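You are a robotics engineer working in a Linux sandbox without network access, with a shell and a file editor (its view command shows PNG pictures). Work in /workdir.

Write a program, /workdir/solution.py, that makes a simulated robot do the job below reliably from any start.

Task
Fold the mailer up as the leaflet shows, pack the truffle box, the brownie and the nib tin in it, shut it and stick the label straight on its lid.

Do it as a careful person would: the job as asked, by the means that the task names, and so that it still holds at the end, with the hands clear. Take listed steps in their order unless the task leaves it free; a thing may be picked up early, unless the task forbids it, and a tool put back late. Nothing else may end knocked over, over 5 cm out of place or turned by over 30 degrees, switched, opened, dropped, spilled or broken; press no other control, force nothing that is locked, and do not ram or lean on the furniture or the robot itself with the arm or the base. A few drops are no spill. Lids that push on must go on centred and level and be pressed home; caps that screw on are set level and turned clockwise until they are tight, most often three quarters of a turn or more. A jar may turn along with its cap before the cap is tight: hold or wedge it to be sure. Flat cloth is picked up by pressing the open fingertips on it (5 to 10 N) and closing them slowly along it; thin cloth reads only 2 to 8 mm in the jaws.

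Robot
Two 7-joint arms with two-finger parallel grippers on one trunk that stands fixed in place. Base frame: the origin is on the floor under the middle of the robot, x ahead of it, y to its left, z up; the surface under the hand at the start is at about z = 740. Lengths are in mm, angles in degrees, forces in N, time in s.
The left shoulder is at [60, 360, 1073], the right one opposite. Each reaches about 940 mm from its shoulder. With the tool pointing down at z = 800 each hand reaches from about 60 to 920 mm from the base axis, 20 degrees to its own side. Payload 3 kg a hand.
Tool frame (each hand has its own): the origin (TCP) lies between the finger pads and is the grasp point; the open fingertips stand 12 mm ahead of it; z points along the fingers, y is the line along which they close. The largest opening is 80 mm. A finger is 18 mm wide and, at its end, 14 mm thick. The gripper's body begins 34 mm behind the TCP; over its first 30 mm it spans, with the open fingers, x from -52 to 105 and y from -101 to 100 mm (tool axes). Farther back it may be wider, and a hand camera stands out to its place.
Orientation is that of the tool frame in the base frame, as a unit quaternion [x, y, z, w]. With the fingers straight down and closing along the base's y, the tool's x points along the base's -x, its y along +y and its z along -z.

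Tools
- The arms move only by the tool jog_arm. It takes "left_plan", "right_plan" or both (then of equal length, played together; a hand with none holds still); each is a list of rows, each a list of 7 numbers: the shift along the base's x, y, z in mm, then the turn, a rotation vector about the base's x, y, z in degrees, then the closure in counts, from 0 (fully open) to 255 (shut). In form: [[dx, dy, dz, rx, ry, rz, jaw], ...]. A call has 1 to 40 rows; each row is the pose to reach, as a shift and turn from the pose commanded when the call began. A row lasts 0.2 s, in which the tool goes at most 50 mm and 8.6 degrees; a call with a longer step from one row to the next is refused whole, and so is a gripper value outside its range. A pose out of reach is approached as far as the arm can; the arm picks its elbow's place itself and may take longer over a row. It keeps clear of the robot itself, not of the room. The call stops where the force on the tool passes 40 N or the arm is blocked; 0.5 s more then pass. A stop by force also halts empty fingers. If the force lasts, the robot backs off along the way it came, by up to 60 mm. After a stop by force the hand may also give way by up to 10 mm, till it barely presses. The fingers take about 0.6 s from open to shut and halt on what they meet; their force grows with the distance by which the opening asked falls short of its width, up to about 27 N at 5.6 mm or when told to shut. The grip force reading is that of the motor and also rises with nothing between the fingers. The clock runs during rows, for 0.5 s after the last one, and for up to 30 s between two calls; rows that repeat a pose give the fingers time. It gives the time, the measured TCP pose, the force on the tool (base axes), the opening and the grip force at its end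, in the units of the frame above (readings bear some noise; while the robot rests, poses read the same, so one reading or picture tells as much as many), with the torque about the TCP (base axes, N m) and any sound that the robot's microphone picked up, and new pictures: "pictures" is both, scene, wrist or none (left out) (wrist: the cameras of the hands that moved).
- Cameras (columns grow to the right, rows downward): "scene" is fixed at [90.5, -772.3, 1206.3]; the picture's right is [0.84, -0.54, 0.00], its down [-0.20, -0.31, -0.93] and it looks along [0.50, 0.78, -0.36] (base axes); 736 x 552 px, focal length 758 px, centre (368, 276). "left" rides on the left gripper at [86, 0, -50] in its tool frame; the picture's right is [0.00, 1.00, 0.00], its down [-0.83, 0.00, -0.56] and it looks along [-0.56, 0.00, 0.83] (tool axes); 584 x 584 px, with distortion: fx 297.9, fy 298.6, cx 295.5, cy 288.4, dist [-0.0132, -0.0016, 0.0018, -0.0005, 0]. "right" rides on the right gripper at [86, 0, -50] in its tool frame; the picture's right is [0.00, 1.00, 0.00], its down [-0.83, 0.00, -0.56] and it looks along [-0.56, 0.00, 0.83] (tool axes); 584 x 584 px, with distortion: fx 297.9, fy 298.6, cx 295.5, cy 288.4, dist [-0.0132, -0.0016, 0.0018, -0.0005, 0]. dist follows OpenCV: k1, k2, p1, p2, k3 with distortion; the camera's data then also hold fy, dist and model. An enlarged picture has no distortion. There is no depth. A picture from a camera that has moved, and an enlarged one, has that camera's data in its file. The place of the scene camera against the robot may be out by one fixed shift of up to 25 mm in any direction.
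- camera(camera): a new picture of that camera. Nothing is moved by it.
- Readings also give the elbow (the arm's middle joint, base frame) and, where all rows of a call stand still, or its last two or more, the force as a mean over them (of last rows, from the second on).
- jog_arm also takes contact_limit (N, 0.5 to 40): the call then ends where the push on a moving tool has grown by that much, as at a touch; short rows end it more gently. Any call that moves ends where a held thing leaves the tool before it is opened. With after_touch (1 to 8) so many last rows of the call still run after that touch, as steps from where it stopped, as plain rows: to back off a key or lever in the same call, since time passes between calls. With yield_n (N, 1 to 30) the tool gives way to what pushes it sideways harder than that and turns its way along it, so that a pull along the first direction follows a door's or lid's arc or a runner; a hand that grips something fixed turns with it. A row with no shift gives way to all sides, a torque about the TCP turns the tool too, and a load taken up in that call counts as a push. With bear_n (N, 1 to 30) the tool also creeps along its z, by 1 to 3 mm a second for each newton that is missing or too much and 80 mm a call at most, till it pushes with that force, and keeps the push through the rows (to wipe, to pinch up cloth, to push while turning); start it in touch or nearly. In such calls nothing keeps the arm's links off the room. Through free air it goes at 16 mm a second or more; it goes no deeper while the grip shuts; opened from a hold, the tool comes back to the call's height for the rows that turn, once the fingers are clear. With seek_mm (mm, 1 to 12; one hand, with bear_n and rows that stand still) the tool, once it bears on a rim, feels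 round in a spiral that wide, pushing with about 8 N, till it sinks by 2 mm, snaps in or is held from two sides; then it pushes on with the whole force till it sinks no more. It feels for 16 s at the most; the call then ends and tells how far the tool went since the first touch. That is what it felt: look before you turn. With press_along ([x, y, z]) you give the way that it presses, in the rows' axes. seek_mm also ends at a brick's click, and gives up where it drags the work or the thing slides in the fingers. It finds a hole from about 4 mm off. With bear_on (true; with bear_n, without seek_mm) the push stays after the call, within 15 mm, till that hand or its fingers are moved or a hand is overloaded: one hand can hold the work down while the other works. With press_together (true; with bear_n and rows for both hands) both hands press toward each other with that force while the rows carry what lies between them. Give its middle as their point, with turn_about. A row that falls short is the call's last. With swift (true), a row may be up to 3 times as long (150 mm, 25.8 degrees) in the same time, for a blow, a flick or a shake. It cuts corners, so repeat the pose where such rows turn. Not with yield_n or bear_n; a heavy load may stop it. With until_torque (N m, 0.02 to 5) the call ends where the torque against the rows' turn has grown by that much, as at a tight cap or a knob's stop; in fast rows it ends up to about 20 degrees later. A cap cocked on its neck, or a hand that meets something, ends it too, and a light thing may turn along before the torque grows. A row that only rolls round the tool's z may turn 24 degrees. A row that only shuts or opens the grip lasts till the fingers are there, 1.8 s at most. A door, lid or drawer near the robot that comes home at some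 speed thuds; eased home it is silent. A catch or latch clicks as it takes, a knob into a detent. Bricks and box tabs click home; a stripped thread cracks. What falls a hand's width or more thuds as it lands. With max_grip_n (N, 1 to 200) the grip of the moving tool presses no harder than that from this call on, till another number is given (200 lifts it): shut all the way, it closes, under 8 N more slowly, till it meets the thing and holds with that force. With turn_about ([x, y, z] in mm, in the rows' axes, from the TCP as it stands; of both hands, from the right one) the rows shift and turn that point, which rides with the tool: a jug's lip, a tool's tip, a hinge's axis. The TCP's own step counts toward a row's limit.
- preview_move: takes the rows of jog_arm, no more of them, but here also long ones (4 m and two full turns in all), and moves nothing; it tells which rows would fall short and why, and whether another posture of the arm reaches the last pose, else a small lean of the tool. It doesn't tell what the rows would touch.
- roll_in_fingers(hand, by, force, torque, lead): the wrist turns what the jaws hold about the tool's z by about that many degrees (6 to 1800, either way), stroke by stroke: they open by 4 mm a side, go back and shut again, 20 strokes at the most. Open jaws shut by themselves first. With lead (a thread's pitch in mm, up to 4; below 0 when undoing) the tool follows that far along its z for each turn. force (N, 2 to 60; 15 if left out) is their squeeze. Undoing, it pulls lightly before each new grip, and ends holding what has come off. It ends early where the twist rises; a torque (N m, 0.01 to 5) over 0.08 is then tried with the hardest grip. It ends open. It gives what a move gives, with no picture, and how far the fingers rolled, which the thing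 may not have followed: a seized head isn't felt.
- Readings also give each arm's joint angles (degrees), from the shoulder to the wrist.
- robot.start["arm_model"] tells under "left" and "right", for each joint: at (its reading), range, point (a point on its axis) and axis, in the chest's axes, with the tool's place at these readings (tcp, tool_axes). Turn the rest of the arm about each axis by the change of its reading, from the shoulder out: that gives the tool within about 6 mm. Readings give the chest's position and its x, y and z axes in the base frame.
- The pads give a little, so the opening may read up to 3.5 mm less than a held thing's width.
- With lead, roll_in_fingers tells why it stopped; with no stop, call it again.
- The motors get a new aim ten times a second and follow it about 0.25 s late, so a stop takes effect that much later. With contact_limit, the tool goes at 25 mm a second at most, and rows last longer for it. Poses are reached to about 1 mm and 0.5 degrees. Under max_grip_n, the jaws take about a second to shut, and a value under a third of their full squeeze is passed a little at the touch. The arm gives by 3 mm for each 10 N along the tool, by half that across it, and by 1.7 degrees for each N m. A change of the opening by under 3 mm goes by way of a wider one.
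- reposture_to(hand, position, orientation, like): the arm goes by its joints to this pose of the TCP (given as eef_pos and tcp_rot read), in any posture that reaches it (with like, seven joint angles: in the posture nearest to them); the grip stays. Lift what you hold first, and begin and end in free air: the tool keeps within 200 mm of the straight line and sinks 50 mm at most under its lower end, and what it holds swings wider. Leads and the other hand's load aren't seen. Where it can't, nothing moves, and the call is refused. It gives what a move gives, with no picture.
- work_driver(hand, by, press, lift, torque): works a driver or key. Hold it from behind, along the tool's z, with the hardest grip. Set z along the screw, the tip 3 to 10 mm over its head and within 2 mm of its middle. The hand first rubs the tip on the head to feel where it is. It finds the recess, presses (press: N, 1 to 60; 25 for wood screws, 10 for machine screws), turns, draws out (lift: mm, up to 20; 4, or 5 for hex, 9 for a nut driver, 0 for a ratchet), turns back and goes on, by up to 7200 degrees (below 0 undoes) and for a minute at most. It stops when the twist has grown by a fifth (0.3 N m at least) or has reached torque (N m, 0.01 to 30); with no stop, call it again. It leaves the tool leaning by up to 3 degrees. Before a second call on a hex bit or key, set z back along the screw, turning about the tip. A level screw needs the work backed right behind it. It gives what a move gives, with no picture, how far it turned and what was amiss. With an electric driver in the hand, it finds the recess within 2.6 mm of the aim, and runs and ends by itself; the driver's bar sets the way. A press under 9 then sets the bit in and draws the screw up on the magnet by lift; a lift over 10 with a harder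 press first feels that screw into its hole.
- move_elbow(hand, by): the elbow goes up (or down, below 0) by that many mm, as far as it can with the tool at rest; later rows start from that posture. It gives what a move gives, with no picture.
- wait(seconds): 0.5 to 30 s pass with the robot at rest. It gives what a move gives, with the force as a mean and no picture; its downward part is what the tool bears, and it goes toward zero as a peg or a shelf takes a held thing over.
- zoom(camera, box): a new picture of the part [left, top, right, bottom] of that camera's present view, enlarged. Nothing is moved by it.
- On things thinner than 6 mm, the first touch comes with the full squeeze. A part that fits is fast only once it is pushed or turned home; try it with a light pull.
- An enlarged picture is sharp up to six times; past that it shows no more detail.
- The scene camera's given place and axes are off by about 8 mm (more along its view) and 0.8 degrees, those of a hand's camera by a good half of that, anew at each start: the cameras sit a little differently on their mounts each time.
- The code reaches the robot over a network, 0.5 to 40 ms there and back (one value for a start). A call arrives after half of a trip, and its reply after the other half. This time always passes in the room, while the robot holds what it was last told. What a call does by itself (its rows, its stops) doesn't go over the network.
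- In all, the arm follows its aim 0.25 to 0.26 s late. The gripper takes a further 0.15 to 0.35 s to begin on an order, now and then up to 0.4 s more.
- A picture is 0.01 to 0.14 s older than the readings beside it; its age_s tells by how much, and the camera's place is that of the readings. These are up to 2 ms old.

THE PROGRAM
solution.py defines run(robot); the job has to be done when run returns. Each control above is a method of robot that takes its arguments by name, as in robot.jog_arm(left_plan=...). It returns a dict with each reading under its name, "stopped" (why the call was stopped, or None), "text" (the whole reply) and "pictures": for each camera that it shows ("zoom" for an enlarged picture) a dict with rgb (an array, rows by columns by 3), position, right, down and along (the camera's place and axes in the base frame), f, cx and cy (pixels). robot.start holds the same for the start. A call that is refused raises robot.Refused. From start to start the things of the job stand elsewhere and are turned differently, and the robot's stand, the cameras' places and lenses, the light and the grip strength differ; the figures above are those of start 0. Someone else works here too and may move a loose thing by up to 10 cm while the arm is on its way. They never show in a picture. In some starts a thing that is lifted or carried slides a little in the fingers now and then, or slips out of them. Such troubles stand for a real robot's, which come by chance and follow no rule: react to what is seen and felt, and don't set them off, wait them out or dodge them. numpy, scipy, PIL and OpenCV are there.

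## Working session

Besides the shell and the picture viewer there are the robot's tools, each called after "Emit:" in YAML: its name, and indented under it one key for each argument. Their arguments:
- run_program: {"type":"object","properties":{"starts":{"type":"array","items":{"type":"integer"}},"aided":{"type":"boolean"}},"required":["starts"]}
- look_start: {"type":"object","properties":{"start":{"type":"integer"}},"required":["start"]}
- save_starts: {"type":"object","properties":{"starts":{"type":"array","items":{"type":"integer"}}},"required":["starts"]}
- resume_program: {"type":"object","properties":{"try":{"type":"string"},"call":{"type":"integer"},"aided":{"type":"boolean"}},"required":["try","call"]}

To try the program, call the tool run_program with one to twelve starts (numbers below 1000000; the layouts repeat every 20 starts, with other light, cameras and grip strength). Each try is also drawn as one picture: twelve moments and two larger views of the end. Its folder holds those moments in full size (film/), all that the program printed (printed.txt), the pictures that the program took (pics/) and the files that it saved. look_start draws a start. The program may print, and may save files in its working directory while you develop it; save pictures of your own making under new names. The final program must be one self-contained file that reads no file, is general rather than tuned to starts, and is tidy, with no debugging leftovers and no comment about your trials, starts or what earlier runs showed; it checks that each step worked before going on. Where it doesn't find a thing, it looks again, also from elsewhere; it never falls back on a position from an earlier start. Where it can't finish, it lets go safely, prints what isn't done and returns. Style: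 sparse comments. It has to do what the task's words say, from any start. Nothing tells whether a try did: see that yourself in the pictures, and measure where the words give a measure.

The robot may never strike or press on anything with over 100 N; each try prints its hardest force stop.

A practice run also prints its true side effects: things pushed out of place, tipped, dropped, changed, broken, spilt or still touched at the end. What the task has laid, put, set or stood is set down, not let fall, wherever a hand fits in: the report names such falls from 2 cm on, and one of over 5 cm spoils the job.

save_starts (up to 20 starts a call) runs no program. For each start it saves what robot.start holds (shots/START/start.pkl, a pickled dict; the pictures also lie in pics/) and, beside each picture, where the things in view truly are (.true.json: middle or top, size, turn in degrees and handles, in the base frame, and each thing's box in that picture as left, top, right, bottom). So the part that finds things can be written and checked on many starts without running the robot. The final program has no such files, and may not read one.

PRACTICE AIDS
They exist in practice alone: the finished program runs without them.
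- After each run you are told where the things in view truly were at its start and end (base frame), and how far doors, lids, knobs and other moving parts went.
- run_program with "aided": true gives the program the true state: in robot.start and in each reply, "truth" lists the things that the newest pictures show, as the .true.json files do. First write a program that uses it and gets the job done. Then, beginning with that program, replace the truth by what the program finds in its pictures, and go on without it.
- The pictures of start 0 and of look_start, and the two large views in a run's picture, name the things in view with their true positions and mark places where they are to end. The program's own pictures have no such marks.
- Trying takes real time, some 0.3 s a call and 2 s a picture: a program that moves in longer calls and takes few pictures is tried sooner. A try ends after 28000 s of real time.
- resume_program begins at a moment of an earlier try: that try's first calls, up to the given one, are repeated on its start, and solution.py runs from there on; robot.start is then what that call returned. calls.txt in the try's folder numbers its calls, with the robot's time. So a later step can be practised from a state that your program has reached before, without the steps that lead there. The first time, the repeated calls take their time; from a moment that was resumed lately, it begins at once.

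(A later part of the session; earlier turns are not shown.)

Emit:
run_program:
  starts: [119,120,124,129,133,132]
  aided: true

```text
start 119: the program ran to its end; ended at 301 s after 190 calls; force stops 1, the hardest at 40 N; side effects: none; picture: runs/047_start119/film.png
truly, at the start (base frame, mm): mailer middle [503.0, 12.0, 741.0], turned -96.0 degrees; truffle box middle [825.0, 436.0, 770.0], turned -135.0 degrees; mailer inside top [507.0, 11.0, 743.0], turned -96.0 degrees; brownie middle [765.0, 376.0, 761.0], turned -132.0 degrees; nib tin middle [707.0, 318.0, 763.0], turned -45.0 degrees; label middle [711.0, -360.0, 815.0], turned -76.0 degrees; mailer right lid wing middle [663.0, -116.0, 741.0], turned to 0.0 degrees (shut 90.0, open 0.0); mailer right back ear middle [575.0, -117.0, 741.0], turned to 0.0 degrees (shut 90.0, open 0.0); label feeder middle [752.0, -350.0, 777.0], turned -76.0 degrees; mailer lid middle [674.0, -7.0, 741.0], turned to -0.0 degrees (shut 90.0, open 0.0); mailer tuck flap middle [756.0, -16.0, 741.0], turned to -0.0 degrees (shut 90.0, open 0.0); mailer left inner wall middle [525.0, 207.0, 741.0], turned to 0.0 degrees (shut 90.0, open 0.0); mailer right wall top middle [485.0, -150.0, 741.0], turned to 0.0 degrees (shut 90.0, open 0.0); mailer right inner wall middle [481.0, -183.0, 741.0], turned to 0.0 degrees (shut 90.0, open 0.0); mailer right outer wall middle [489.0, -117.0, 741.0], turned to -0.0 degrees (shut 90.0, open 0.0); mailer back wall middle [590.0, 2.0, 741.0], turned to -0.0 degrees (shut 90.0, open 0.0)
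truly, at the end (base frame, mm): mailer middle [483.0, 41.0, 741.0], turned -92.0 degrees; truffle box middle [825.0, 436.0, 770.0], turned -135.0 degrees; mailer inside top [487.0, 41.0, 743.0], turned -92.0 degrees; brownie middle [765.0, 376.0, 761.0], turned -132.0 degrees; nib tin middle [707.0, 318.0, 763.0], turned -45.0 degrees; label middle [711.0, -360.0, 815.0], turned -76.0 degrees; mailer tuck flap middle [565.0, 38.0, 938.0], turned to 0.1 degrees (shut 90.0, open 0.0); mailer left lid wing middle [559.0, 148.0, 857.0], turned to 0.0 degrees (shut 90.0, open 0.0); mailer lid middle [555.0, 39.0, 856.0], turned to 0.7 degrees (shut 90.0, open 0.0); mailer left front ear middle [424.0, 163.0, 770.0], turned to -0.6 degrees (shut 90.0, open 0.0); mailer right lid wing middle [551.0, -71.0, 857.0], turned to 1.3 degrees (shut 90.0, open 0.0); mailer front wall middle [420.0, 43.0, 771.0], turned to 76.2 degrees (shut 90.0, open 0.0); mailer left back ear middle [555.0, 158.0, 769.0], turned to -15.0 degrees (shut 90.0, open 0.0); mailer left outer wall middle [488.0, 170.0, 742.0], turned to 0.3 degrees (shut 90.0, open 0.0); mailer left wall top middle [489.0, 204.0, 742.0], turned to -0.5 degrees (shut 90.0, open 0.0); mailer right inner wall middle [477.0, -155.0, 742.0], turned to 0.0 degrees (shut 90.0, open 0.0)
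truly, parts that move: mailer right lid wing turns from 90 (shut) to 0 (open) degrees: 0 at the start, -1.5 to 10.7 on the way, 1.3 at the end; mailer right back ear turns from 90 (shut) to 0 (open) degrees: 0 at the start, -35.7 to 0.2 on the way, -15 at the end; mailer lid turns from 90 (shut) to 0 (open) degrees: -0 at the start, -1.9 to 13.7 on the way, 0.7 at the end; mailer tuck flap turns from 90 (shut) to 0 (open) degrees: -0 at the start, -0 to 0.1 on the way, 0.1 at the end; mailer left inner wall turns from 90 (shut) to 0 (open) degrees: 0 at the start, 0 to 0.5 on the way, 0.5 at the end; mailer right wall top turns from 90 (shut) to 0 (open) degrees: 0 at the start, 0 to 0 on the way, 0 at the end; mailer right inner wall turns from 90 (shut) to 0 (open) degrees: 0 at the start, 0 to 0 on the way, 0 at the end; mailer right outer wall turns from 90 (shut) to 0 (open) degrees: -0 at the start, -0 to 0.2 on the way, 0 at the end

start 120: the program ran to its end; ended at 208 s after 132 calls; force stops 1, the hardest at 40 N; side effects: none; picture: runs/047_start120/film.png
truly, at the start (base frame, mm): mailer middle [365.0, -91.0, 741.0], turned -89.0 degrees; truffle box middle [608.0, 319.0, 770.0], turned -20.0 degrees; mailer inside top [369.0, -91.0, 743.0], turned -89.0 degrees; brownie middle [687.0, 290.0, 761.0], turned -17.0 degrees; nib tin middle [765.0, 262.0, 763.0], turned 70.0 degrees; label middle [544.0, -389.0, 815.0], turned -118.0 degrees; mailer leaflet middle [797.0, -147.0, 873.0], turned -86.0 degrees; mailer right lid wing middle [540.0, -197.0, 741.0], turned to 0.0 degrees (shut 90.0, open 0.0); mailer tuck flap middle [619.0, -86.0, 741.0], turned to -0.0 degrees (shut 90.0, open 0.0); mailer lid middle [537.0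, -88.0, 741.0], turned to -0.0 degrees (shut 90.0, open 0.0); mailer right back ear middle [453.0, -209.0, 741.0], turned to 0.0 degrees (shut 90.0, open 0.0); mailer back wall middle [452.0, -89.0, 741.0], turned to -0.0 degrees (shut 90.0, open 0.0); mailer left lid wing middle [536.0, 22.0, 741.0], turned to 0.0 degrees (shut 90.0, open 0.0); small beech board middle [687.0, 290.0, 746.0], turned 70.0 degrees; label feeder middle [582.0, -409.0, 777.0], turned -118.0 degrees; mailer left back ear middle [448.0, 30.0, 741.0], turned to 0.0 degrees (shut 90.0, open 0.0)
truly, at the end (base frame, mm): mailer middle [372.0, -19.0, 742.0], turned -95.0 degrees; truffle box middle [608.0, 319.0, 770.0], turned -20.0 degrees; mailer inside top [376.0, -19.0, 743.0], turned -95.0 degrees; brownie middle [687.0, 290.0, 761.0], turned -17.0 degrees; nib tin middle [765.0, 262.0, 763.0], turned 70.0 degrees; label middle [544.0, -389.0, 815.0], turned -118.0 degrees; mailer tuck flap middle [431.0, -24.0, 939.0], turned to 0.2 degrees (shut 90.0, open 0.0); mailer left lid wing middle [440.0, 85.0, 858.0], turned to 0.1 degrees (shut 90.0, open 0.0); mailer lid middle [431.0, -24.0, 857.0], turned to 1.1 degrees (shut 90.0, open 0.0); mailer left front ear middle [319.0, 106.0, 770.0], turned to -0.6 degrees (shut 90.0, open 0.0); mailer front wall middle [309.0, -13.0, 771.0], turned to 75.6 degrees (shut 90.0, open 0.0); mailer left back ear middle [447.0, 94.0, 770.0], turned to -16.2 degrees (shut 90.0, open 0.0); mailer left outer wall middle [384.0, 110.0, 742.0], turned to 0.0 degrees (shut 90.0, open 0.0); mailer left wall top middle [387.0, 143.0, 742.0], turned to -0.4 degrees (shut 90.0, open 0.0); mailer left inner wall middle [390.0, 177.0, 742.0], turned to 0.4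 degrees (shut 90.0, open 0.0); mailer right lid wing middle [420.0, -133.0, 858.0], turned to 1.3 degrees (shut 90.0, open 0.0)
truly, parts that move: mailer right lid wing turns from 90 (shut) to 0 (open) degrees: 0 at the start, -1.7 to 10.5 on the way, 1.3 at the end; mailer tuck flap turns from 90 (shut) to 0 (open) degrees: -0 at the start, -0 to 0.2 on the way, 0.2 at the end; mailer lid turns from 90 (shut) to 0 (open) degrees: -0 at the start, -1.9 to 14.4 on the way, 1.1 at the end; mailer right back ear turns from 90 (shut) to 0 (open) degrees: 0 at the start, -39.3 to 0.1 on the way, -16.2 at the end; mailer back wall turns from 90 (shut) to 0 (open) degrees: -0 at the start, -0 to 151.1 on the way, 88.5 at the end; mailer left lid wing turns from 90 (shut) to 0 (open) degrees: 0 at the start, 0 to 0.1 on the way, 0.1 at the end; mailer left back ear turns from 90 (shut) to 0 (open) degrees: 0 at the start, -39.3 to 0.3 on the way, -16.2 at the end; mailer right outer wall turns from 90 (shut) to 0 (open) degrees: -0 at the start, -0 to 0.4 on the way, 0 at the end

start 124: the program ran to its end; ended at 253 s after 154 calls; force stops 0; side effects: none; picture: runs/047_start124/film.png
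truly, at the start (base frame, mm): mailer middle [585.0, -106.0, 741.0], turned 34.0 degrees; truffle box middle [623.0, 248.0, 770.0], turned 138.0 degrees; mailer inside top [583.0, -103.0, 743.0], turned 34.0 degrees; brownie middle [561.0, 305.0, 761.0], turned 141.0 degrees; nib tin middle [500.0, 360.0, 763.0], turned -132.0 degrees; label middle [617.0, -383.0, 815.0], turned -89.0 degrees; small beech board middle [561.0, 305.0, 746.0], turned -132.0 degrees; mailer right lid wing middle [580.0, 99.0, 741.0], turned to 0.0 degrees (shut 90.0, open 0.0); mailer left front ear middle [533.0, -244.0, 741.0], turned to -0.0 degrees (shut 90.0, open 0.0); mailer left outer wall middle [478.0, -178.0, 741.0], turned to -0.0 degrees (shut 90.0, open 0.0); mailer front wall middle [634.0, -178.0, 741.0], turned to 0.0 degrees (shut 90.0, open 0.0); mailer left wall top middle [450.0, -197.0, 741.0], turned to 0.0 degrees (shut 90.0, open 0.0); mailer tuck flap middle [444.0, 105.0, 741.0], turned to -0.0 degrees (shut 90.0, open 0.0); mailer left back ear middle [438.0, -102.0, 741.0], turned to 0.0 degrees (shut 90.0, open 0.0); mailer left inner wall middle [422.0, -215.0, 741.0], turned to 0.0 degrees (shut 90.0, open 0.0); mailer back wall middle [537.0, -34.0, 741.0], turned to -0.0 degrees (shut 90.0, open 0.0)
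truly, at the end (base frame, mm): mailer middle [416.0, 39.0, 741.0], turned -90.0 degrees; truffle box middle [623.0, 248.0, 770.0], turned 138.0 degrees; mailer inside top [420.0, 39.0, 743.0], turned -90.0 degrees; brownie middle [561.0, 305.0, 761.0], turned 141.0 degrees; nib tin middle [500.0, 360.0, 763.0], turned -132.0 degrees; label middle [617.0, -383.0, 815.0], turned -89.0 degrees; mailer left lid wing middle [476.0, 148.0, 858.0], turned to 0.1 degrees (shut 90.0, open 0.0); mailer left front ear middle [353.0, 158.0, 770.0], turned to -0.5 degrees (shut 90.0, open 0.0); mailer left wall top middle [416.0, 202.0, 742.0], turned to -0.4 degrees (shut 90.0, open 0.0); mailer left inner wall middle [416.0, 235.0, 742.0], turned to 0.4 degrees (shut 90.0, open 0.0); mailer left outer wall middle [416.0, 168.0, 742.0], turned to 0.4 degrees (shut 90.0, open 0.0); mailer left back ear middle [480.0, 158.0, 770.0], turned to -15.2 degrees (shut 90.0, open 0.0); mailer tuck flap middle [478.0, 39.0, 939.0], turned to 0.1 degrees (shut 90.0, open 0.0); mailer lid middle [476.0, 39.0, 857.0], turned to 1.3 degrees (shut 90.0, open 0.0); mailer front wall middle [353.0, 39.0, 771.0], turned to 77.5 degrees (shut 90.0, open 0.0); mailer right lid wing middle [476.0, -71.0, 858.0], turned to 1.4 degrees (shut 90.0, open 0.0)
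truly, parts that move: mailer right lid wing turns from 90 (shut) to 0 (open) degrees: 0 at the start, -1.6 to 10.7 on the way, 1.4 at the end; mailer left front ear turns from 90 (shut) to 0 (open) degrees: -0 at the start, -14.6 to 0.2 on the way, -0.5 at the end; mailer left outer wall turns from 90 (shut) to 0 (open) degrees: -0 at the start, -0.2 to 0.4 on the way, 0.4 at the end; mailer front wall turns from 90 (shut) to 0 (open) degrees: 0 at the start, 0 to 141.9 on the way, 77.5 at the end; mailer left wall top turns from 90 (shut) to 0 (open) degrees: 0 at the start, -0.5 to 0.1 on the way, -0.4 at the end; mailer tuck flap turns from 90 (shut) to 0 (open) degrees: -0 at the start, -0 to 0.2 on the way, 0.1 at the end; mailer left back ear turns from 90 (shut) to 0 (open) degrees: 0 at the start, -37.7 to 0.2 on the way, -15.2 at the end; mailer left inner wall turns from 90 (shut) to 0 (open) degrees: 0 at the start, 0 to 0.5 on the way, 0.4 at the end

start 129: the program ran to its end; ended at 224 s after 147 calls; force stops 1, the hardest at 40 N; side effects: none; picture: runs/047_start129/film.png
truly, at the start (base frame, mm): mailer middle [471.0, 13.0, 742.0], turned -110.0 degrees; truffle box middle [432.0, 288.0, 770.0], turned 14.0 degrees; mailer inside top [475.0, 12.0, 743.0], turned -110.0 degrees; brownie middle [515.0, 308.0, 761.0], turned 17.0 degrees; nib tin middle [595.0, 327.0, 763.0], turned 104.0 degrees; label middle [517.0, -383.0, 815.0], turned -75.0 degrees; small beech board middle [515.0, 308.0, 746.0], turned 104.0 degrees; mailer left inner wall middle [538.0, 197.0, 742.0], turned to -0.0 degrees (shut 90.0, open 0.0); mailer left wall top middle [527.0, 166.0, 742.0], turned to -0.0 degrees (shut 90.0, open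 0.0); mailer left front ear middle [432.0, 155.0, 741.0], turned to -0.0 degrees (shut 90.0, open 0.0); mailer left outer wall middle [515.0, 134.0, 742.0], turned to 0.0 degrees (shut 90.0, open 0.0); mailer right back ear middle [511.0, -129.0, 742.0], turned to -0.0 degrees (shut 90.0, open 0.0); mailer right lid wing middle [596.0, -149.0, 742.0], turned to 0.0 degrees (shut 90.0, open 0.0); mailer right outer wall middle [427.0, -108.0, 742.0], turned to -0.0 degrees (shut 90.0, open 0.0); mailer right wall top middle [415.0, -140.0, 742.0], turned to -0.0 degrees (shut 90.0, open 0.0); mailer left back ear middle [593.0, 97.0, 742.0], turned to 0.0 degrees (shut 90.0, open 0.0)
truly, at the end (base frame, mm): mailer middle [372.0, -37.0, 742.0], turned -96.0 degrees; truffle box middle [432.0, 288.0, 770.0], turned 14.0 degrees; mailer inside top [376.0, -37.0, 743.0], turned -96.0 degrees; brownie middle [515.0, 308.0, 761.0], turned 17.0 degrees; label middle [517.0, -383.0, 815.0], turned -75.0 degrees; mailer left lid wing middle [440.0, 66.0, 858.0], turned to 0.2 degrees (shut 90.0, open 0.0); mailer tuck flap middle [426.0, -43.0, 939.0], turned to 0.2 degrees (shut 90.0, open 0.0); mailer lid middle [428.0, -43.0, 857.0], turned to 2.5 degrees (shut 90.0, open 0.0); mailer left front ear middle [322.0, 89.0, 770.0], turned to -0.5 degrees (shut 90.0, open 0.0); mailer left back ear middle [449.0, 75.0, 771.0], turned to -16.1 degrees (shut 90.0, open 0.0); mailer left outer wall middle [386.0, 92.0, 742.0], turned to 0.0 degrees (shut 90.0, open 0.0); mailer left wall top middle [389.0, 125.0, 742.0], turned to -0.4 degrees (shut 90.0, open 0.0); mailer front wall middle [309.0, -30.0, 771.0], turned to 77.0 degrees (shut 90.0, open 0.0); mailer left inner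 wall middle [393.0, 158.0, 742.0], turned to 0.4 degrees (shut 90.0, open 0.0); mailer back wall middle [429.0, -43.0, 772.0], turned to 88.8 degrees (shut 90.0, open 0.0); mailer right lid wing middle [416.0, -152.0, 858.0], turned to 1.4 degrees (shut 90.0, open 0.0)
truly, parts that move: mailer left inner wall turns from 90 (shut) to 0 (open) degrees: -0 at the start, -0 to 0.5 on the way, 0.4 at the end; mailer left wall top turns from 90 (shut) to 0 (open) degrees: -0 at the start, -0.4 to 0.1 on the way, -0.4 at the end; mailer left front ear turns from 90 (shut) to 0 (open) degrees: -0 at the start, -14.7 to 0.1 on the way, -0.5 at the end; mailer left outer wall turns from 90 (shut) to 0 (open) degrees: 0 at the start, -0.2 to 0.2 on the way, 0 at the end; mailer right back ear turns from 90 (shut) to 0 (open) degrees: -0 at the start, -39.2 to 0.1 on the way, -16.1 at the end; mailer right lid wing turns from 90 (shut) to 0 (open) degrees: 0 at the start, -1.6 to 10.6 on the way, 1.4 at the end; mailer right outer wall turns from 90 (shut) to 0 (open) degrees: -0 at the start, -0 to 0.3 on the way, 0 at the end; mailer right wall top turns from 90 (shut) to 0 (open) degrees: -0 at the start, -0 to 0.5 on the way, 0.4 at the end

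start 133: the program ran to its end; ended at 428 s after 276 calls; force stops 4, the hardest at 40 N; side effects: none; picture: runs/047_start133/film.png
truly, at the start (base frame, mm): mailer middle [512.0, 5.0, 741.0], turned 143.0 degrees; truffle box middle [579.0, 247.0, 770.0], turned 79.0 degrees; mailer inside top [510.0, 2.0, 743.0], turned 143.0 degrees; brownie middle [594.0, 330.0, 761.0], turned 82.0 degrees; nib tin middle [609.0, 411.0, 763.0], turned 169.0 degrees; label middle [525.0, -390.0, 815.0], turned -75.0 degrees; mailer back wall middle [460.0, -64.0, 741.0], turned to -0.0 degrees (shut 90.0, open 0.0); mailer lid middle [409.0, -133.0, 741.0], turned to -0.0 degrees (shut 90.0, open 0.0); mailer left back ear middle [557.0, -135.0, 741.0], turned to 0.0 degrees (shut 90.0, open 0.0); mailer left lid wing middle [497.0, -199.0, 741.0], turned to 0.0 degrees (shut 90.0, open 0.0); mailer left outer wall middle [616.0, -72.0, 741.0], turned to -0.0 degrees (shut 90.0, open 0.0); mailer right back ear middle [365.0, 8.0, 741.0], turned to 0.0 degrees (shut 90.0, open 0.0); mailer right lid wing middle [321.0, -68.0, 741.0], turned to 0.0 degrees (shut 90.0, open 0.0); mailer left wall top middle [643.0, -92.0, 741.0], turned to 0.0 degrees (shut 90.0, open 0.0); mailer front wall middle [564.0, 75.0, 741.0], turned to 0.0 degrees (shut 90.0, open 0.0); mailer right outer wall middle [408.0, 82.0, 741.0], turned to -0.0 degrees (shut 90.0, open 0.0)
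truly, at the end (base frame, mm): mailer middle [426.0, 99.0, 741.0], turned -85.0 degrees; truffle box middle [571.0, 273.0, 770.0], turned 72.0 degrees; mailer inside top [430.0, 100.0, 743.0], turned -85.0 degrees; brownie middle [597.0, 352.0, 761.0], turned 75.0 degrees; nib tin middle [621.0, 431.0, 763.0], turned 162.0 degrees; label middle [525.0, -390.0, 815.0], turned -75.0 degrees; mailer left front ear middle [353.0, 213.0, 770.0], turned to -0.7 degrees (shut 90.0, open 0.0); mailer left lid wing middle [477.0, 214.0, 858.0], turned to 0.3 degrees (shut 90.0, open 0.0); mailer left inner wall middle [408.0, 295.0, 742.0], turned to 0.2 degrees (shut 90.0, open 0.0); mailer left wall top middle [411.0, 261.0, 742.0], turned to 0.2 degrees (shut 90.0, open 0.0); mailer left outer wall middle [414.0, 228.0, 742.0], turned to 0.4 degrees (shut 90.0, open 0.0); mailer left back ear middle [479.0, 224.0, 770.0], turned to -13.8 degrees (shut 90.0, open 0.0); mailer front wall middle [364.0, 94.0, 771.0], turned to 79.3 degrees (shut 90.0, open 0.0); mailer lid middle [488.0, 105.0, 857.0], turned to 1.2 degrees (shut 90.0, open 0.0); mailer right lid wing middle [487.0, -2.0, 858.0], turned to 28.4 degrees (shut 90.0, open 0.0); mailer tuck flap middle [490.0, 105.0, 939.0], turned to 0.3 degrees (shut 90.0, open 0.0)
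truly, parts that move: mailer back wall turns from 90 (shut) to 0 (open) degrees: -0 at the start, -0.2 to 149.6 on the way, 86.6 at the end; mailer lid turns from 90 (shut) to 0 (open) degrees: -0 at the start, -1.9 to 14.3 on the way, 1.2 at the end; mailer left back ear turns from 90 (shut) to 0 (open) degrees: 0 at the start, -33.3 to 0.5 on the way, -13.8 at the end; mailer left lid wing turns from 90 (shut) to 0 (open) degrees: 0 at the start, 0 to 0.4 on the way, 0.3 at the end; mailer left outer wall turns from 90 (shut) to 0 (open) degrees: -0 at the start, -0.2 to 0.6 on the way, 0.4 at the end; mailer right back ear turns from 90 (shut) to 0 (open) degrees: 0 at the start, -33.3 to 172 on the way, 100.2 at the end; mailer right lid wing turns from 90 (shut) to 0 (open) degrees: 0 at the start, -1.6 to 59.7 on the way, 28.4 at the end; mailer left wall top turns from 90 (shut) to 0 (open) degrees: 0 at the start, -0.4 to 0.2 on the way, 0.2 at the end

start 132: the program ran to its end; ended at 412 s after 265 calls; force stops 2, the hardest at 40 N; side effects: none; picture: runs/047_start132/film.png
truly, at the start (base frame, mm): mailer middle [420.0, -2.0, 741.0], turned -55.0 degrees; truffle box middle [535.0, 454.0, 770.0], turned -101.0 degrees; mailer inside top [423.0, 0.0, 743.0], turned -55.0 degrees; brownie middle [520.0, 371.0, 761.0], turned -98.0 degrees; nib tin middle [505.0, 290.0, 763.0], turned -11.0 degrees; label middle [553.0, -292.0, 815.0], turned -118.0 degrees; small beech board middle [520.0, 371.0, 746.0], turned -11.0 degrees; mailer left lid wing middle [498.0, 187.0, 741.0], turned to 0.0 degrees (shut 90.0, open 0.0); mailer left back ear middle [420.0, 145.0, 741.0], turned to 0.0 degrees (shut 90.0, open 0.0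); mailer right back ear middle [559.0, -50.0, 741.0], turned to 0.0 degrees (shut 90.0, open 0.0); mailer right inner wall middle [533.0, -162.0, 741.0], turned to 0.0 degrees (shut 90.0, open 0.0); mailer right wall top middle [514.0, -135.0, 741.0], turned to 0.0 degrees (shut 90.0, open 0.0); mailer right outer wall middle [494.0, -107.0, 741.0], turned to -0.0 degrees (shut 90.0, open 0.0); mailer right lid wing middle [624.0, 9.0, 741.0], turned to 0.0 degrees (shut 90.0, open 0.0); mailer left inner wall middle [306.0, 158.0, 741.0], turned to 0.0 degrees (shut 90.0, open 0.0); mailer left wall top middle [326.0, 131.0, 741.0], turned to 0.0 degrees (shut 90.0, open 0.0)
truly, at the end (base frame, mm): mailer middle [429.0, -203.0, 741.0], turned -96.0 degrees; truffle box middle [535.0, 454.0, 770.0], turned -101.0 degrees; mailer inside top [433.0, -203.0, 743.0], turned -96.0 degrees; brownie middle [520.0, 371.0, 761.0], turned -98.0 degrees; nib tin middle [505.0, 290.0, 763.0], turned -11.0 degrees; label middle [561.0, -265.0, 815.0], turned -124.0 degrees; mailer tuck flap middle [462.0, -206.0, 936.0], turned to 0.1 degrees (shut 90.0, open 0.0); mailer left lid wing middle [489.0, -99.0, 857.0], turned to 0.2 degrees (shut 90.0, open 0.0); mailer lid middle [479.0, -207.0, 856.0], turned to 16.8 degrees (shut 90.0, open 0.0); mailer right lid wing middle [468.0, -316.0, 857.0], turned to 1.1 degrees (shut 90.0, open 0.0); mailer left front ear middle [379.0, -77.0, 770.0], turned to -0.6 degrees (shut 90.0, open 0.0); mailer front wall middle [367.0, -197.0, 771.0], turned to 79.7 degrees (shut 90.0, open 0.0); mailer left back ear middle [504.0, -90.0, 770.0], turned to -12.4 degrees (shut 90.0, open 0.0); mailer left outer wall middle [441.0, -74.0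, 742.0], turned to 0.1 degrees (shut 90.0, open 0.0); mailer back wall middle [488.0, -208.0, 772.0], turned to 85.1 degrees (shut 90.0, open 0.0); mailer left wall top middle [445.0, -41.0, 742.0], turned to -0.4 degrees (shut 90.0, open 0.0)
truly, parts that move: mailer left lid wing turns from 90 (shut) to 0 (open) degrees: 0 at the start, 0 to 1.5 on the way, 0.2 at the end; mailer left back ear turns from 90 (shut) to 0 (open) degrees: 0 at the start, -30.3 to 0.4 on the way, -12.4 at the end; mailer right back ear turns from 90 (shut) to 0 (open) degrees: 0 at the start, -30.3 to 172 on the way, 102 at the end; mailer right inner wall turns from 90 (shut) to 0 (open) degrees: 0 at the start, 0 to 0.2 on the way, -0 at the end; mailer right wall top turns from 90 (shut) to 0 (open) degrees: 0 at the start, -0.2 to 0 on the way, -0 at the end; mailer right outer wall turns from 90 (shut) to 0 (open) degrees: -0 at the start, -0 to 0.3 on the way, 0.1 at the end; mailer right lid wing turns from 90 (shut) to 0 (open) degrees: 0 at the start, -2 to 10 on the way, 1.1 at the end; mailer left inner wall turns from 90 (shut) to 0 (open) degrees: 0 at the start, 0 to 0.5 on the way, 0.3 at the end
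```

```bash
cd /workdir/runs; for s in 119 120 124 129 132 133; do echo "#### $s"; grep -h "===\|Trouble\|!!\|place\|one" 047_start$s/log.txt | cut -c1-230; done
```

```text
#### 119
=== find the things call 0 t=0
 fit mailer find+5 0.85/326 [499. 8. -6.] err[-4. -3.8 -0.1] !!ERR
=== square up the mailer call 12 t=18
   place [478.  12.   5.] edge 382 gaps [85, 188, 25, 36, 52, 167] [62, 75]
=== fold the front wall call 21 t=39
[36] lift_front+21 r !!STOP stopped in row 2 (left hand): the force on the tool passed its limit at 40 N (the readings are from after the [356. 6. 752.] [36. 28. 11. 140. -21. 12. 65.]
 fit mailer fold_front+17 0.43/200 [478. 13. 3.] err[-10. 0.1 -0.6] !!ERR Fro=-9/-0
 fit mailer fold_front+17 0.65/121 [495. 13. 5.] err[4.1 -0.3 -0. ] !!ERR Fro=56/54
=== raise the lid call 62 t=94
 fit mailer raise_lid+27 0.86/110 [491. 9. 3.] err[1.9 -3.4 -0.6] !!ERR Bac=36/35
=== fold the back wall call 121 t=172
=== fold the right ears call 140 t=216
   place [478.  36.   0.] edge 382 gaps [117, 274, 216, 108, 35] [83]
Trouble while trying to fold the right ears: a flap does not fold
=== fold the right ears call 172 t=266
   place [478.  36.   0.] edge 382 gaps [117, 274, 216, 108, 35] [83]
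 fit mailer take_hold+7 0.37/348 [479. 38. -0.] err[-4.1 -3.1 1.6] !!ERR Fro=87/76 rfEar=0/98
 fit mailer take_hold+7 0.37/347 [479. 38. -0.] err[-4.1 -3.1 1.6] !!ERR Fro=87/76 rfEar=0/98
Trouble while trying to fold the right ears: the mailer is not seen as expected
=== fold the right ears call 181 t=283
   place [478.  36.   0.] edge 382 gaps [117, 274, 216, 108, 35] [83]
 fit mailer take_hold+7 0.33/343 [480. 38. -1.] err[-3.5 -3.1 1.4] !!ERR Fro=88/76 rfEar=0/98
 fit mailer take_hold+7 0.33/343 [480. 38. -1.] err[-3.4 -3. 1.4] !!ERR Fro=88/76 rfEar=0/98
Trouble while trying to fold the right ears: the mailer is not seen as expected
Not done: fold the right ears, fold the left side, fold the right side, pack the brownie, pack the truffle box, pack the nib tin, shut the mailer, stick the label on, press the label down.
#### 120
=== find the things call 0 t=0
 fit mailer find+5 0.58/414 [361. -91. 1.] err[-4. 0. 0.2] !!ERR
=== square up the mailer call 12 t=17
   place [364.3 -12.   -5. ] edge 232 gaps [40, 135, 29, 56, 56, 121] [0, 11]
=== fold the front wall call 21 t=40
[36] lift_front+21 r Fro=0 maile[371 -17 741 -5 0] !!STOP stopped in row 3 (left hand): the force on the tool passed its limit at 40 N (the readings are from after the [243. -6. 757.] [-71. -28. 147. 148. 68. 17. 14.]
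=== raise the lid call 60 t=88
=== fold the back wall call 92 t=129
=== fold the right ears call 111 t=173
   place [460.3  60.    0. ] edge 232 gaps [32, 170, 135, 62, 28] [67]
  !!SHORT left [321.  70. 870.] [35. 54.  8.] [ 9. -1.  0.] [ 40.  -6.  -1. 163.  20.  20. -75.]
Trouble while trying to fold the right ears: the left hand fell short
=== fold the right ears call 118 t=185
   place [460.3  60.    0. ] edge 232 gaps [32, 170, 135, 62, 28] [67]
  !!SHORT left [321.  70. 870.] [ 8. 15. 30.] [ 2. -0.  0.] [ 51. -10.  -5. 163.  33.  20. -80.]
Trouble while trying to fold the right ears: the left hand fell short
=== fold the right ears call 125 t=197
   place [460.3  60.    0. ] edge 232 gaps [32, 170, 135, 62, 28] [67]
  !!SHORT right [ 354. -233.  890.] [-38. -32.  24.] [0. 0. 1.] [-73. -55.  70. 174.  90. 108.  25.]
Trouble while trying to fold the right ears: the right hand fell short
Not done: fold the right ears, fold the left side, fold the right side, pack the brownie, pack the truffle box, pack the nib tin, shut the mailer, stick the label on, press the label down.
#### 124
=== find the things call 0 t=0
 fit mailer find+5 0.33/346 [579. -105. 123.] err[-6. 0.6 -0.5] !!ERR
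=== square up the mailer call 12 t=17
   place [475.6 -36.    0. ] edge 332 gaps [33, 107, 30, 48, 52, 28] [94, 45]
=== fold the front wall call 39 t=66
 fit mailer fold_front+17 0.65/120 [494. -35. 4.] err[6.1 1.5 0.3] !!ERR Fro=52/50
=== raise the lid call 62 t=98
=== fold the back wall call 93 t=141
 fit mailer fold_back+7 0.81/329 [487. -40. 4.] err[1. -3.5 0.6] !!ERR
=== fold the right ears call 113 t=187
   place [415.6  36.    0. ] edge 332 gaps [22, 182, 203, 103, 25] [20]
=== fold the left side call 142 t=232
   place [ 451.6 -168.     0. ] edge 332 gaps [87, 114, 145, 75, 25, 83, 360] [92, 105]
[143] take_hold+5 l r !!STOP stopped in row 5 (left hand): the arm was blocked (forearm on something outside); the commanded pose is now th [365. 195. 889.] [-110. 21. 128. 170. 2. 17. -73.] [480. -177. 834.] [128. -36. -123. 143.
Trouble while trying to fold the left side: stopped in row 5 (left hand): the arm was blocked (forearm on something outside); the commanded pose is now the measured one
[145] clear_hands+8 l !!STOP stopped in row 4 (left hand): the arm was blocked (forearm on something outside); the commanded pose is now th [366. 198. 898.] [-114. 23. 131. 170. -1. 20. -71.]
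The left hand could not back out: stopped in row 4 (left hand): the arm was blocked (forearm on something outside); the commanded pose is now the measured one
=== fold the left side call 148 t=243
   place [ 451.6 -168.     0. ] edge 332 gaps [87, 114, 145, 75, 25, 83, 360] [92, 105]
[149] take_hold+5 l r !!STOP stopped in row 2 (left hand): the arm was blocked (forearm on something outside); the commanded pose is now th [365. 200. 898.] [-117. 22. 135. 170. 5. 20. -76.] [479. -252. 990.] [106. 11. -114. 145. 
Trouble while trying to fold the left side: stopped in row 2 (left hand): the arm was blocked (forearm on something outside); the commanded pose is now the measured one
[151] clear_hands+8 l !!STOP stopped in row 4 (left hand): the arm was blocked (forearm on something outside); the commanded pose is now th [364. 203. 908.] [-121. 24. 137. 170. 2. 22. -74.]
The left hand could not back out: stopped in row 4 (left hand): the arm was blocked (forearm on something outside); the commanded pose is now the measured one
=== fold the left side call 151 t=249
   place [ 451.6 -168.     0. ] edge 332 gaps [87, 114, 145, 75, 25, 83, 360] [92, 105]
[152] take_hold+5 l r !!STOP stopped in row 2 (left hand): the arm was blocked; the commanded pose is now the measured one [364. 205. 906.] [-121. 24. 137. 171. 2. 22. -74.] [479. -252. 990.] [105. 12. -113. 145. 72. 80. 22.]
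Trouble while trying to fold the left side: stopped in row 2 (left hand): the arm was blocked; the commanded pose is now the measured one
[154] clear_hands+8 l !!STOP stopped in row 2 (left hand): the arm was blocked (forearm on something outside); the commanded pose is now th [363. 205. 908.] [-125. 24. 143. 170. 6. 23. -77.]
The left hand could not back out: stopped in row 2 (left hand): the arm was blocked (forearm on something outside); the commanded pose is now the measured one
Not done: fold the left side, fold the right side, pack the brownie, pack the truffle box, pack the nib tin, shut the mailer, stick the label on, press the label down.
#### 129
=== find the things call 0 t=0
 fit mailer find+5 0.41/380 [468. 7. -19.] err[-2.5 -6.1 0.6] !!ERR
=== square up the mailer call 12 t=17
   place [364.5 -36.   -5. ] edge 280 gaps [20, 155, 24, 32, 47, 36] [12, -9]
=== fold the front wall call 30 t=52
[46] lift_front+21 rF=[-2 1 0] Fro=-0 maile[369 -36 742 -5 0] !!STOP stopped in row 3 (left hand): the force on the tool passed its limit at 40 N (the readings are from after the [240. -27. 757.] [-39. -50. 118. 149. 91. 43. 4.]
 fit mailer fold_front+17 0.99/118 [382. -38. -5.] err[7.7 -1.7 0. ] !!ERR Fro=54/51
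=== raise the lid call 70 t=100
=== fold the back wall call 100 t=140
  !!SHORT right [ 347. -278.  910.] [12. -7.  9.] [-18. -18.  19.] [-125.   56.   97.  174.  -35.   33.   83.]
=== fold the right ears call 120 t=183
   place [ 376.5 -216.   -15. ] edge 280 gaps [74, 188, 190, 95, 31] [0]
  !!SHORT left [320.  51. 870.] [54. 82. 12.] [13. -2.  0.] [ 33.  -6.   3. 160.  10.  24. -69.]
Trouble while trying to fold the right ears: the left hand fell short
=== fold the right ears call 129 t=197
   place [ 376.5 -216.   -15. ] edge 280 gaps [74, 188, 190, 95, 31] [0]
  !!SHORT left [320.  51. 870.] [29. 46. 61.] [ 7. -1.  0.] [ 39. -15.   2. 160.  20.  29. -71.]
Trouble while trying to fold the right ears: the left hand fell short
=== fold the right ears call 138 t=211
   place [ 376.5 -216.   -15. ] edge 280 gaps [74, 188, 190, 95, 31] [0]
  !!SHORT left [320.  51. 870.] [15. 32. 60.] [ 3. -0.  0.] [ 44. -15.   1. 162.  27.  26. -75.]
Trouble while trying to fold the right ears: the left hand fell short
Not done: fold the right ears, fold the left side, fold the right side, pack the brownie, pack the truffle box, pack the nib tin, shut the mailer, stick the label on, press the label down.
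#### 132
=== find the things call 0 t=0
 fit mailer find+5 0.31/444 [410. -3. 35.] err[-10.1 -0.8 0.3] !!ERR
=== square up the mailer call 12 t=17
   place [401. -12.   0.] edge 281 gaps [32, 123, 32, 26, 40, 51] [16, 19]
=== fold the front wall call 30 t=52
[46] lift_front+21 rF=[-1 -2 2] Fro=-0 !!STOP stopped in row 3 (right hand): the force on the tool passed its limit at 40 N (the readings are from after the [280. -28. 753.] [55. 23. -7. 149. -67. 4. 120.]
 fit mailer fold_front+17 0.36/185 [422. -19. 5.] err[-4.1 1.2 -1.7] !!ERR Fro=-2/4
 fit mailer fold_front+17 0.73/138 [434. -19. 7.] err[5.8 1.1 0.2] !!ERR Fro=56/55
[80] fold_front+25 rF=[-2 0 3] Fro=134 maile[432 -19 741 7 0] !!STOP stopped in row 11 (left hand): the force on the tool passed its limit at 40 N (the readings are from after the [401. -23. 791.] [97. 35. -43. 150. 2. -15. 54.]
=== raise the lid call 86 t=123
 fit mailer raise_lid+27 0.87/124 [435. -22. 7.] err[3.2 -2.4 0.1] !!ERR Fro=73/80 Bac=4/5
 fit mailer raise_lid+27 0.73/113 [435. -23. 6.] err[3.8 -2.2 -0.6] !!ERR Fro=73/79 Bac=20/13 Lid=3/12
 fit mailer raise_lid+27 0.68/111 [435. -23. 6.] err[3.9 -2.5 0.1] !!ERR Fro=73/79 Bac=30/18 Lid=2/17
=== fold the back wall call 167 t=231
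=== fold the right ears call 186 t=278
   place [ 425. -204.   -5.] edge 281 gaps [36, 141, 137, 78, 26] [84]
Trouble while trying to fold the right ears: the front wall was missed
=== fold the right ears call 196 t=293
   place [ 425. -204.   -5.] edge 281 gaps [35, 141, 137, 78, 26] [84]
 fit mailer take_hold+7 0.05/373 [424. -32. 7.] err[-87.5 23.4 9.5] !!ERR
Trouble while trying to fold the right ears: a flap does not fold
=== fold the right ears call 233 t=361
   place [ 425. -204.   -5.] edge 281 gaps [32, 141, 137, 78, 26] [84]
Trouble while trying to fold the right ears: a flap does not fold
Not done: fold the right ears, fold the left side, fold the right side, pack the brownie, pack the truffle box, pack the nib tin, shut the mailer, stick the label on, press the label down.
#### 133
=== find the things call 0 t=0
 fit mailer find+5 0.41/432 [508. 6. -127.] err[-3.7 1.4 0.3] !!ERR
=== square up the mailer call 12 t=17
   place [472.4 -48.    5. ] edge 280 gaps [31, 130, 28, 54, 43, 34] [81, 26]
[18] slide+32 lF=[1 -8 7] w=7.8 rF=[0 2 8] maile[516 7 742 -120 0] !!STOP stopped in row 5 (left hand): the force on the tool passed its limit at 40 N (the readings are from after the [357. 94. 760.] [18. 22. 21. 149. 32. 18. -6.]
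Trouble while trying to square up the mailer: stopped in row 5 (left hand): the force on the tool passed its limit at 40 N (the readings are from after the stop); the commanded pose is now the measured one
=== square up the mailer call 24 t=48
   place [472.4 -48.    5. ] edge 280 gaps [31, 130, 28, 54, 43, 34] [81, 26]
 fit mailer slide+23 0.02/461 [484. -2. -84.] err[-30.6 -4.2 35.8] !!ERR
 fit mailer slide+34 0.05/376 [464. -5. -67.] err[-40.8 -2.8 12.8] !!ERR
=== fold the front wall call 54 t=98
[69] lift_front+21 rF=[-2 2 0] Fro=-0 maile[468 -48 742 -1 0] !!STOP stopped in row 3 (left hand): the force on the tool passed its limit at 40 N (the readings are from after the [339. -43. 758.] [42. 23. 4. 150. -9. 7. 54.]
[83] lift_front+16 r !!STOP stopped in row 2 (left hand): the force on the tool passed its limit at 40 N (the readings are from after the [342. -45. 752.] [46. 24. 2. 149. -3. 8. 53.]
[89] lift_front+21 rF=[-2 2 1] maile[474 -49 742 -1 0] !!STOP stopped in row 3 (left hand): the force on the tool passed its limit at 40 N (the readings are from after the [344. -46. 757.] [43. 23. 3. 149. -5. 7. 50.]
=== raise the lid call 125 t=177
Trouble while trying to raise the lid: the front wall did not stay up
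  !!SHORT left [585. -51. 899.] [-8.  0. -8.] [ 0.  0. -0.] [ 23.  72.  22.  33.   7. 116.  38.]
  !!SHORT left [576. -50. 990.] [ -1.   1. -44.] [-0. -0.  0.] [ 21.  71.  30.  30.   1. 121.  42.]
=== raise the lid call 147 t=216
=== fold the back wall call 179 t=257
=== fold the right ears call 198 t=301
   place [424.4  96.    5. ] edge 280 gaps [24, 114, 123, 75, 61] [70]
Trouble while trying to fold the right ears: a flap does not fold
[234] clear_hands+9 l w=16.7 !!STOP stopped in row 3 (left hand): the arm was blocked (forearm on something outside); the commanded pose is now th [358. 186. 987.] [-126. 40. 146. 168. -9. 37. -54.]
The left hand could not back out: stopped in row 3 (left hand): the arm was blocked (forearm on something outside); the commanded pose is now the measured one
=== fold the right ears call 237 t=368
   place [424.4  96.    5. ] edge 280 gaps [24, 114, 123, 75, 61] [70]
=== fold the left side call 261 t=405
   place [ 424.4 -132.    -5. ] edge 280 gaps [32, 99, 89, 42, 24, 44, 306] [80, 82]
[262] take_hold+5 l r !!STOP stopped in row 5 (left hand): the arm was blocked; the commanded pose is now the measured one [362. 275. 892.] [-126. 30. 122. 174. -18. 23. -69.] [502. -112. 834.] [133. -47. -118. 137. 53. 25. 20.]
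Trouble while trying to fold the left side: stopped in row 5 (left hand): the arm was blocked; the commanded pose is now the measured one
[265] clear_hands+8 l !!STOP stopped in row 2 (left hand): the arm was blocked (forearm on something outside); the commanded pose is now th [360. 275. 891.] [-126. 30. 122. 174. -20. 23. -68.]
The left hand could not back out: stopped in row 2 (left hand): the arm was blocked (forearm on something outside); the commanded pose is now the measured one
[268] clear_hands+9 r !!STOP stopped in row 3 (left hand): the arm was blocked (forearm on something outside); the commanded pose is now th [506. -190. 982.] [97. -19. -92. 141. 55. 52. 30.]
The right hand could not back out: stopped in row 3 (left hand): the arm was blocked (forearm on something outside); the commanded pose is now the measured one
=== fold the left side call 268 t=417
   place [ 424.4 -132.    -5. ] edge 280 gaps [32, 99, 89, 42, 24, 44, 306] [80, 82]
[269] take_hold+5 l r !!STOP stopped in row 2 (left hand): the arm was blocked (forearm on something outside); the commanded pose is now th [358. 277. 889.] [-126. 30. 122. 174. -21. 23. -68.] [506. -189. 982.] [98. -19. -92. 141.
Trouble while trying to fold the left side: stopped in row 2 (left hand): the arm was blocked (forearm on something outside); the commanded pose is now the measured one
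[272] clear_hands+8 l !!STOP stopped in row 2 (left hand): the arm was blocked (forearm on something outside); the commanded pose is now th [357. 278. 888.] [-126. 30. 122. 174. -21. 24. -67.]
The left hand could not back out: stopped in row 2 (left hand): the arm was blocked (forearm on something outside); the commanded pose is now the measured one
=== fold the left side call 272 t=422
   place [ 424.4 -132.    -5. ] edge 280 gaps [32, 99, 89, 42, 24, 44, 306] [80, 82]
[273] take_hold+5 l r !!STOP stopped in row 2 (left hand): the arm was blocked (forearm on something outside); the commanded pose is now th [356. 279. 887.] [-126. 30. 121. 174. -22. 24. -67.] [507. -189. 981.] [98. -19. -92. 141.
Trouble while trying to fold the left side: stopped in row 2 (left hand): the arm was blocked (forearm on something outside); the commanded pose is now the measured one
[276] clear_hands+8 l !!STOP stopped in row 2 (left hand): the arm was blocked (forearm on something outside); the commanded pose is now th [355. 280. 886.] [-126. 30. 121. 174. -22. 24. -66.]
The left hand could not back out: stopped in row 2 (left hand): the arm was blocked (forearm on something outside); the commanded pose is now the measured one
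Not done: fold the left side, fold the right side, pack the brownie, pack the truffle box, pack the nib tin, shut the mailer, stick the label on, press the label down.
```

```bash
cd /workdir; cat dev/kin.py; sed -n '/fold the right ears call 140/,/Trouble/p' runs/047_start119/log.txt | cut -c1-170
```

```text
import numpy as np, pickle
from scipy.spatial.transform import Rotation as Rot
from scipy.optimize import least_squares
np.set_printoptions(precision=0, suppress=True, linewidth=200)
DOWN = np.diag([-1., 1., -1.])
def rx(a): return Rot.from_euler('x', a, degrees=True).as_matrix()
def ry(a): return Rot.from_euler('y', a, degrees=True).as_matrix()
def rz(a): return Rot.from_euler('z', a, degrees=True).as_matrix()
def V(*a): return np.array(a, float)
AM = pickle.load(open('/workdir/shots/0/start.pkl', 'rb'))['arm_model']
def rod(a, t):
    K = np.array([[0, -a[2], a[1]], [a[2], 0, -a[0]], [-a[1], a[0], 0]])
    return np.eye(3) + np.sin(t) * K + (1 - np.cos(t)) * K @ K
def fk(h, q):
    m = AM[h]; R = np.eye(3); t = V(0, 0, 1073); P = []; A = []
    for k in range(7):
        a = V(*m['axis'][k]); a /= np.linalg.norm(a); p = V(*m['point'][k])
        P.append(R @ p + t); A.append(R @ a)
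        Q = rod(a, np.radians(q[k] - m['at'][k])); t = t + R @ (p - Q @ p); R = R @ Q
    return R @ V(*m['tcp']) + t, R @ np.array(m['tool_axes']).T, np.array(P), np.array(A)
def ik(h, p, R, q0, it=150):
    lo, hi = np.array(AM[h]['range']).T; q = np.array(q0, float)
    for i in range(it):
        t, Q, P, A = fk(h, q)
        e = np.r_[(p - t) / 300, Rot.from_matrix(R @ Q.T).as_rotvec()]
        J = np.vstack([np.cross(A, t - P).T / 300, A.T])
        Ji = J.T @ np.linalg.inv(J @ J.T + 1e-4 * np.eye(6))
        g = 1 / np.maximum(q - lo, 1) ** 2 - 1 / np.maximum(hi - q, 1) ** 2
        g = 20 * g - 0.0015 * V(0, 0, q[2], 0, 0, 0, 0)
        d = Ji @ e + (np.eye(7) - Ji @ J) @ np.clip(g, -.1, .1)
        d *= min(1, .2 / np.abs(d).max())
        q = np.clip(q + np.degrees(d), lo + 1, hi - 1)
    return q, np.linalg.norm(e[:3]) * 300 + np.degrees(np.linalg.norm(e[3:])), min((q - lo).min(), (hi - q).min()), P
def best(h, p, R):
    out = []
    for q7 in (-150, -45, 60):
        q0 = list(AM[h]['at']); q0[6] = q7
        out.append(ik(h, p, R, q0))
    return min(out, key=lambda o: (o[1] > 2, -o[2]))
if __name__ == '__main__':
    T = [('H2', 'left', (-20, 0, 15), DOWN), ('H2r', 'right', (-20, 0, 15), DOWN),
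         ('wing under', 'right', (228, -100, 15), rx(25) @ rz(90) @ DOWN), ('wing top', 'right', (228, -100, 15), rx(42) @ rz(-90) @ DOWN),
         ('tuck', 'right', (290, 0, 12), DOWN),
         ('H3 top', 'left', (0, 160, 18), rx(-45) @ rz(90) @ DOWN), ('H3 under', 'left', (0, 160, 18), rx(-25) @ rz(-90) @ DOWN),
         ('front', 'right', (-126, 50, 12), DOWN), ('lid end', 'right', (-100, -100, 60), rx(25) @ rz(90) @ DOWN),
         ('ear', 'left', (60, 135, 30), rx(-60) @ rz(90) @ DOWN), ('ear', 'left', (-60, 135, 30), rx(-60) @ rz(90) @ DOWN), ('ear in', 'left', (0, 70, 30), rx(-60) @ rz(90) @ DOWN),
         ('side', 'left', (0, 270, 12), DOWN), ('side r', 'right', (0, -270, 12), DOWN), ('pinchf', 'right', (-56, -70, 50), rx(20) @ rz(90) @ DOWN),
         ('wingside', 'left', (40, 90, 125), rx(-80) @ rz(90) @ DOWN)]
    for n, h, p, R in T:
        for x in (390, 530):
            q, e, m, P = best(h, V(x, -30, 740) + p, R)
            print(f'{n:11s}{h:6s}{x} q={q} err={e:.0f} margin={m:.0f} elbow={P[3]} wrist={P[5]}')
=== fold the right ears call 140 t=216
   place [478.  36.   0.] edge 382 gaps [117, 274, 216, 108, 35] [83]
[141] take_hold+5 l r
 fit mailer take_hold+7 0.85/344 [489. 10. 4.] err[0.8 -2.3 0.6]
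[144] take_hold+10 l w=2.7 Fro=90 Bac=84
[145] take_hold+14 r
 fit mailer take_hold+15 0.89/142 [490. 11. 4.] err[0.4 -2.1 0.5]
[147] carry+6 lF=[0 -2 3] w=2.7 r maile[480 39 742 0 0]
[148] take_hold+17 lF=[1 -1 4] w=2.7
[149] take_hold+17 lF=[-2 -1 13] w=2.7
 fit mailer take_hold+18 0.90/143 [479. 37. 0.] err[0.3 -1.8 0.1]
[151] fold_ears+7 r
[152] squeeze_flap+6 r
[153] squeeze_flap+7 r rfEar=144
[154] squeeze_flap+8 rF=[1 1 3] w=4.0 rfEar=172
[155] squeeze_flap+10 r rfEar=136
[156] squeeze_flap+11 r rfEar=92
[157] squeeze_flap+6 r
[158] squeeze_flap+7 r rfEar=147
[159] squeeze_flap+8 rF=[1 1 3] w=4.2 rfEar=172
[160] squeeze_flap+10 r rfEar=138
[161] squeeze_flap+11 r rfEar=96
[162] squeeze_flap+6 r
[163] squeeze_flap+7 r rfEar=147
[164] squeeze_flap+8 rF=[1 2 3] w=4.0 rfEar=172
[165] squeeze_flap+10 r rfEar=136
[166] squeeze_flap+11 r rfEar=98
Trouble while trying to fold the right ears: a flap does not fold
```

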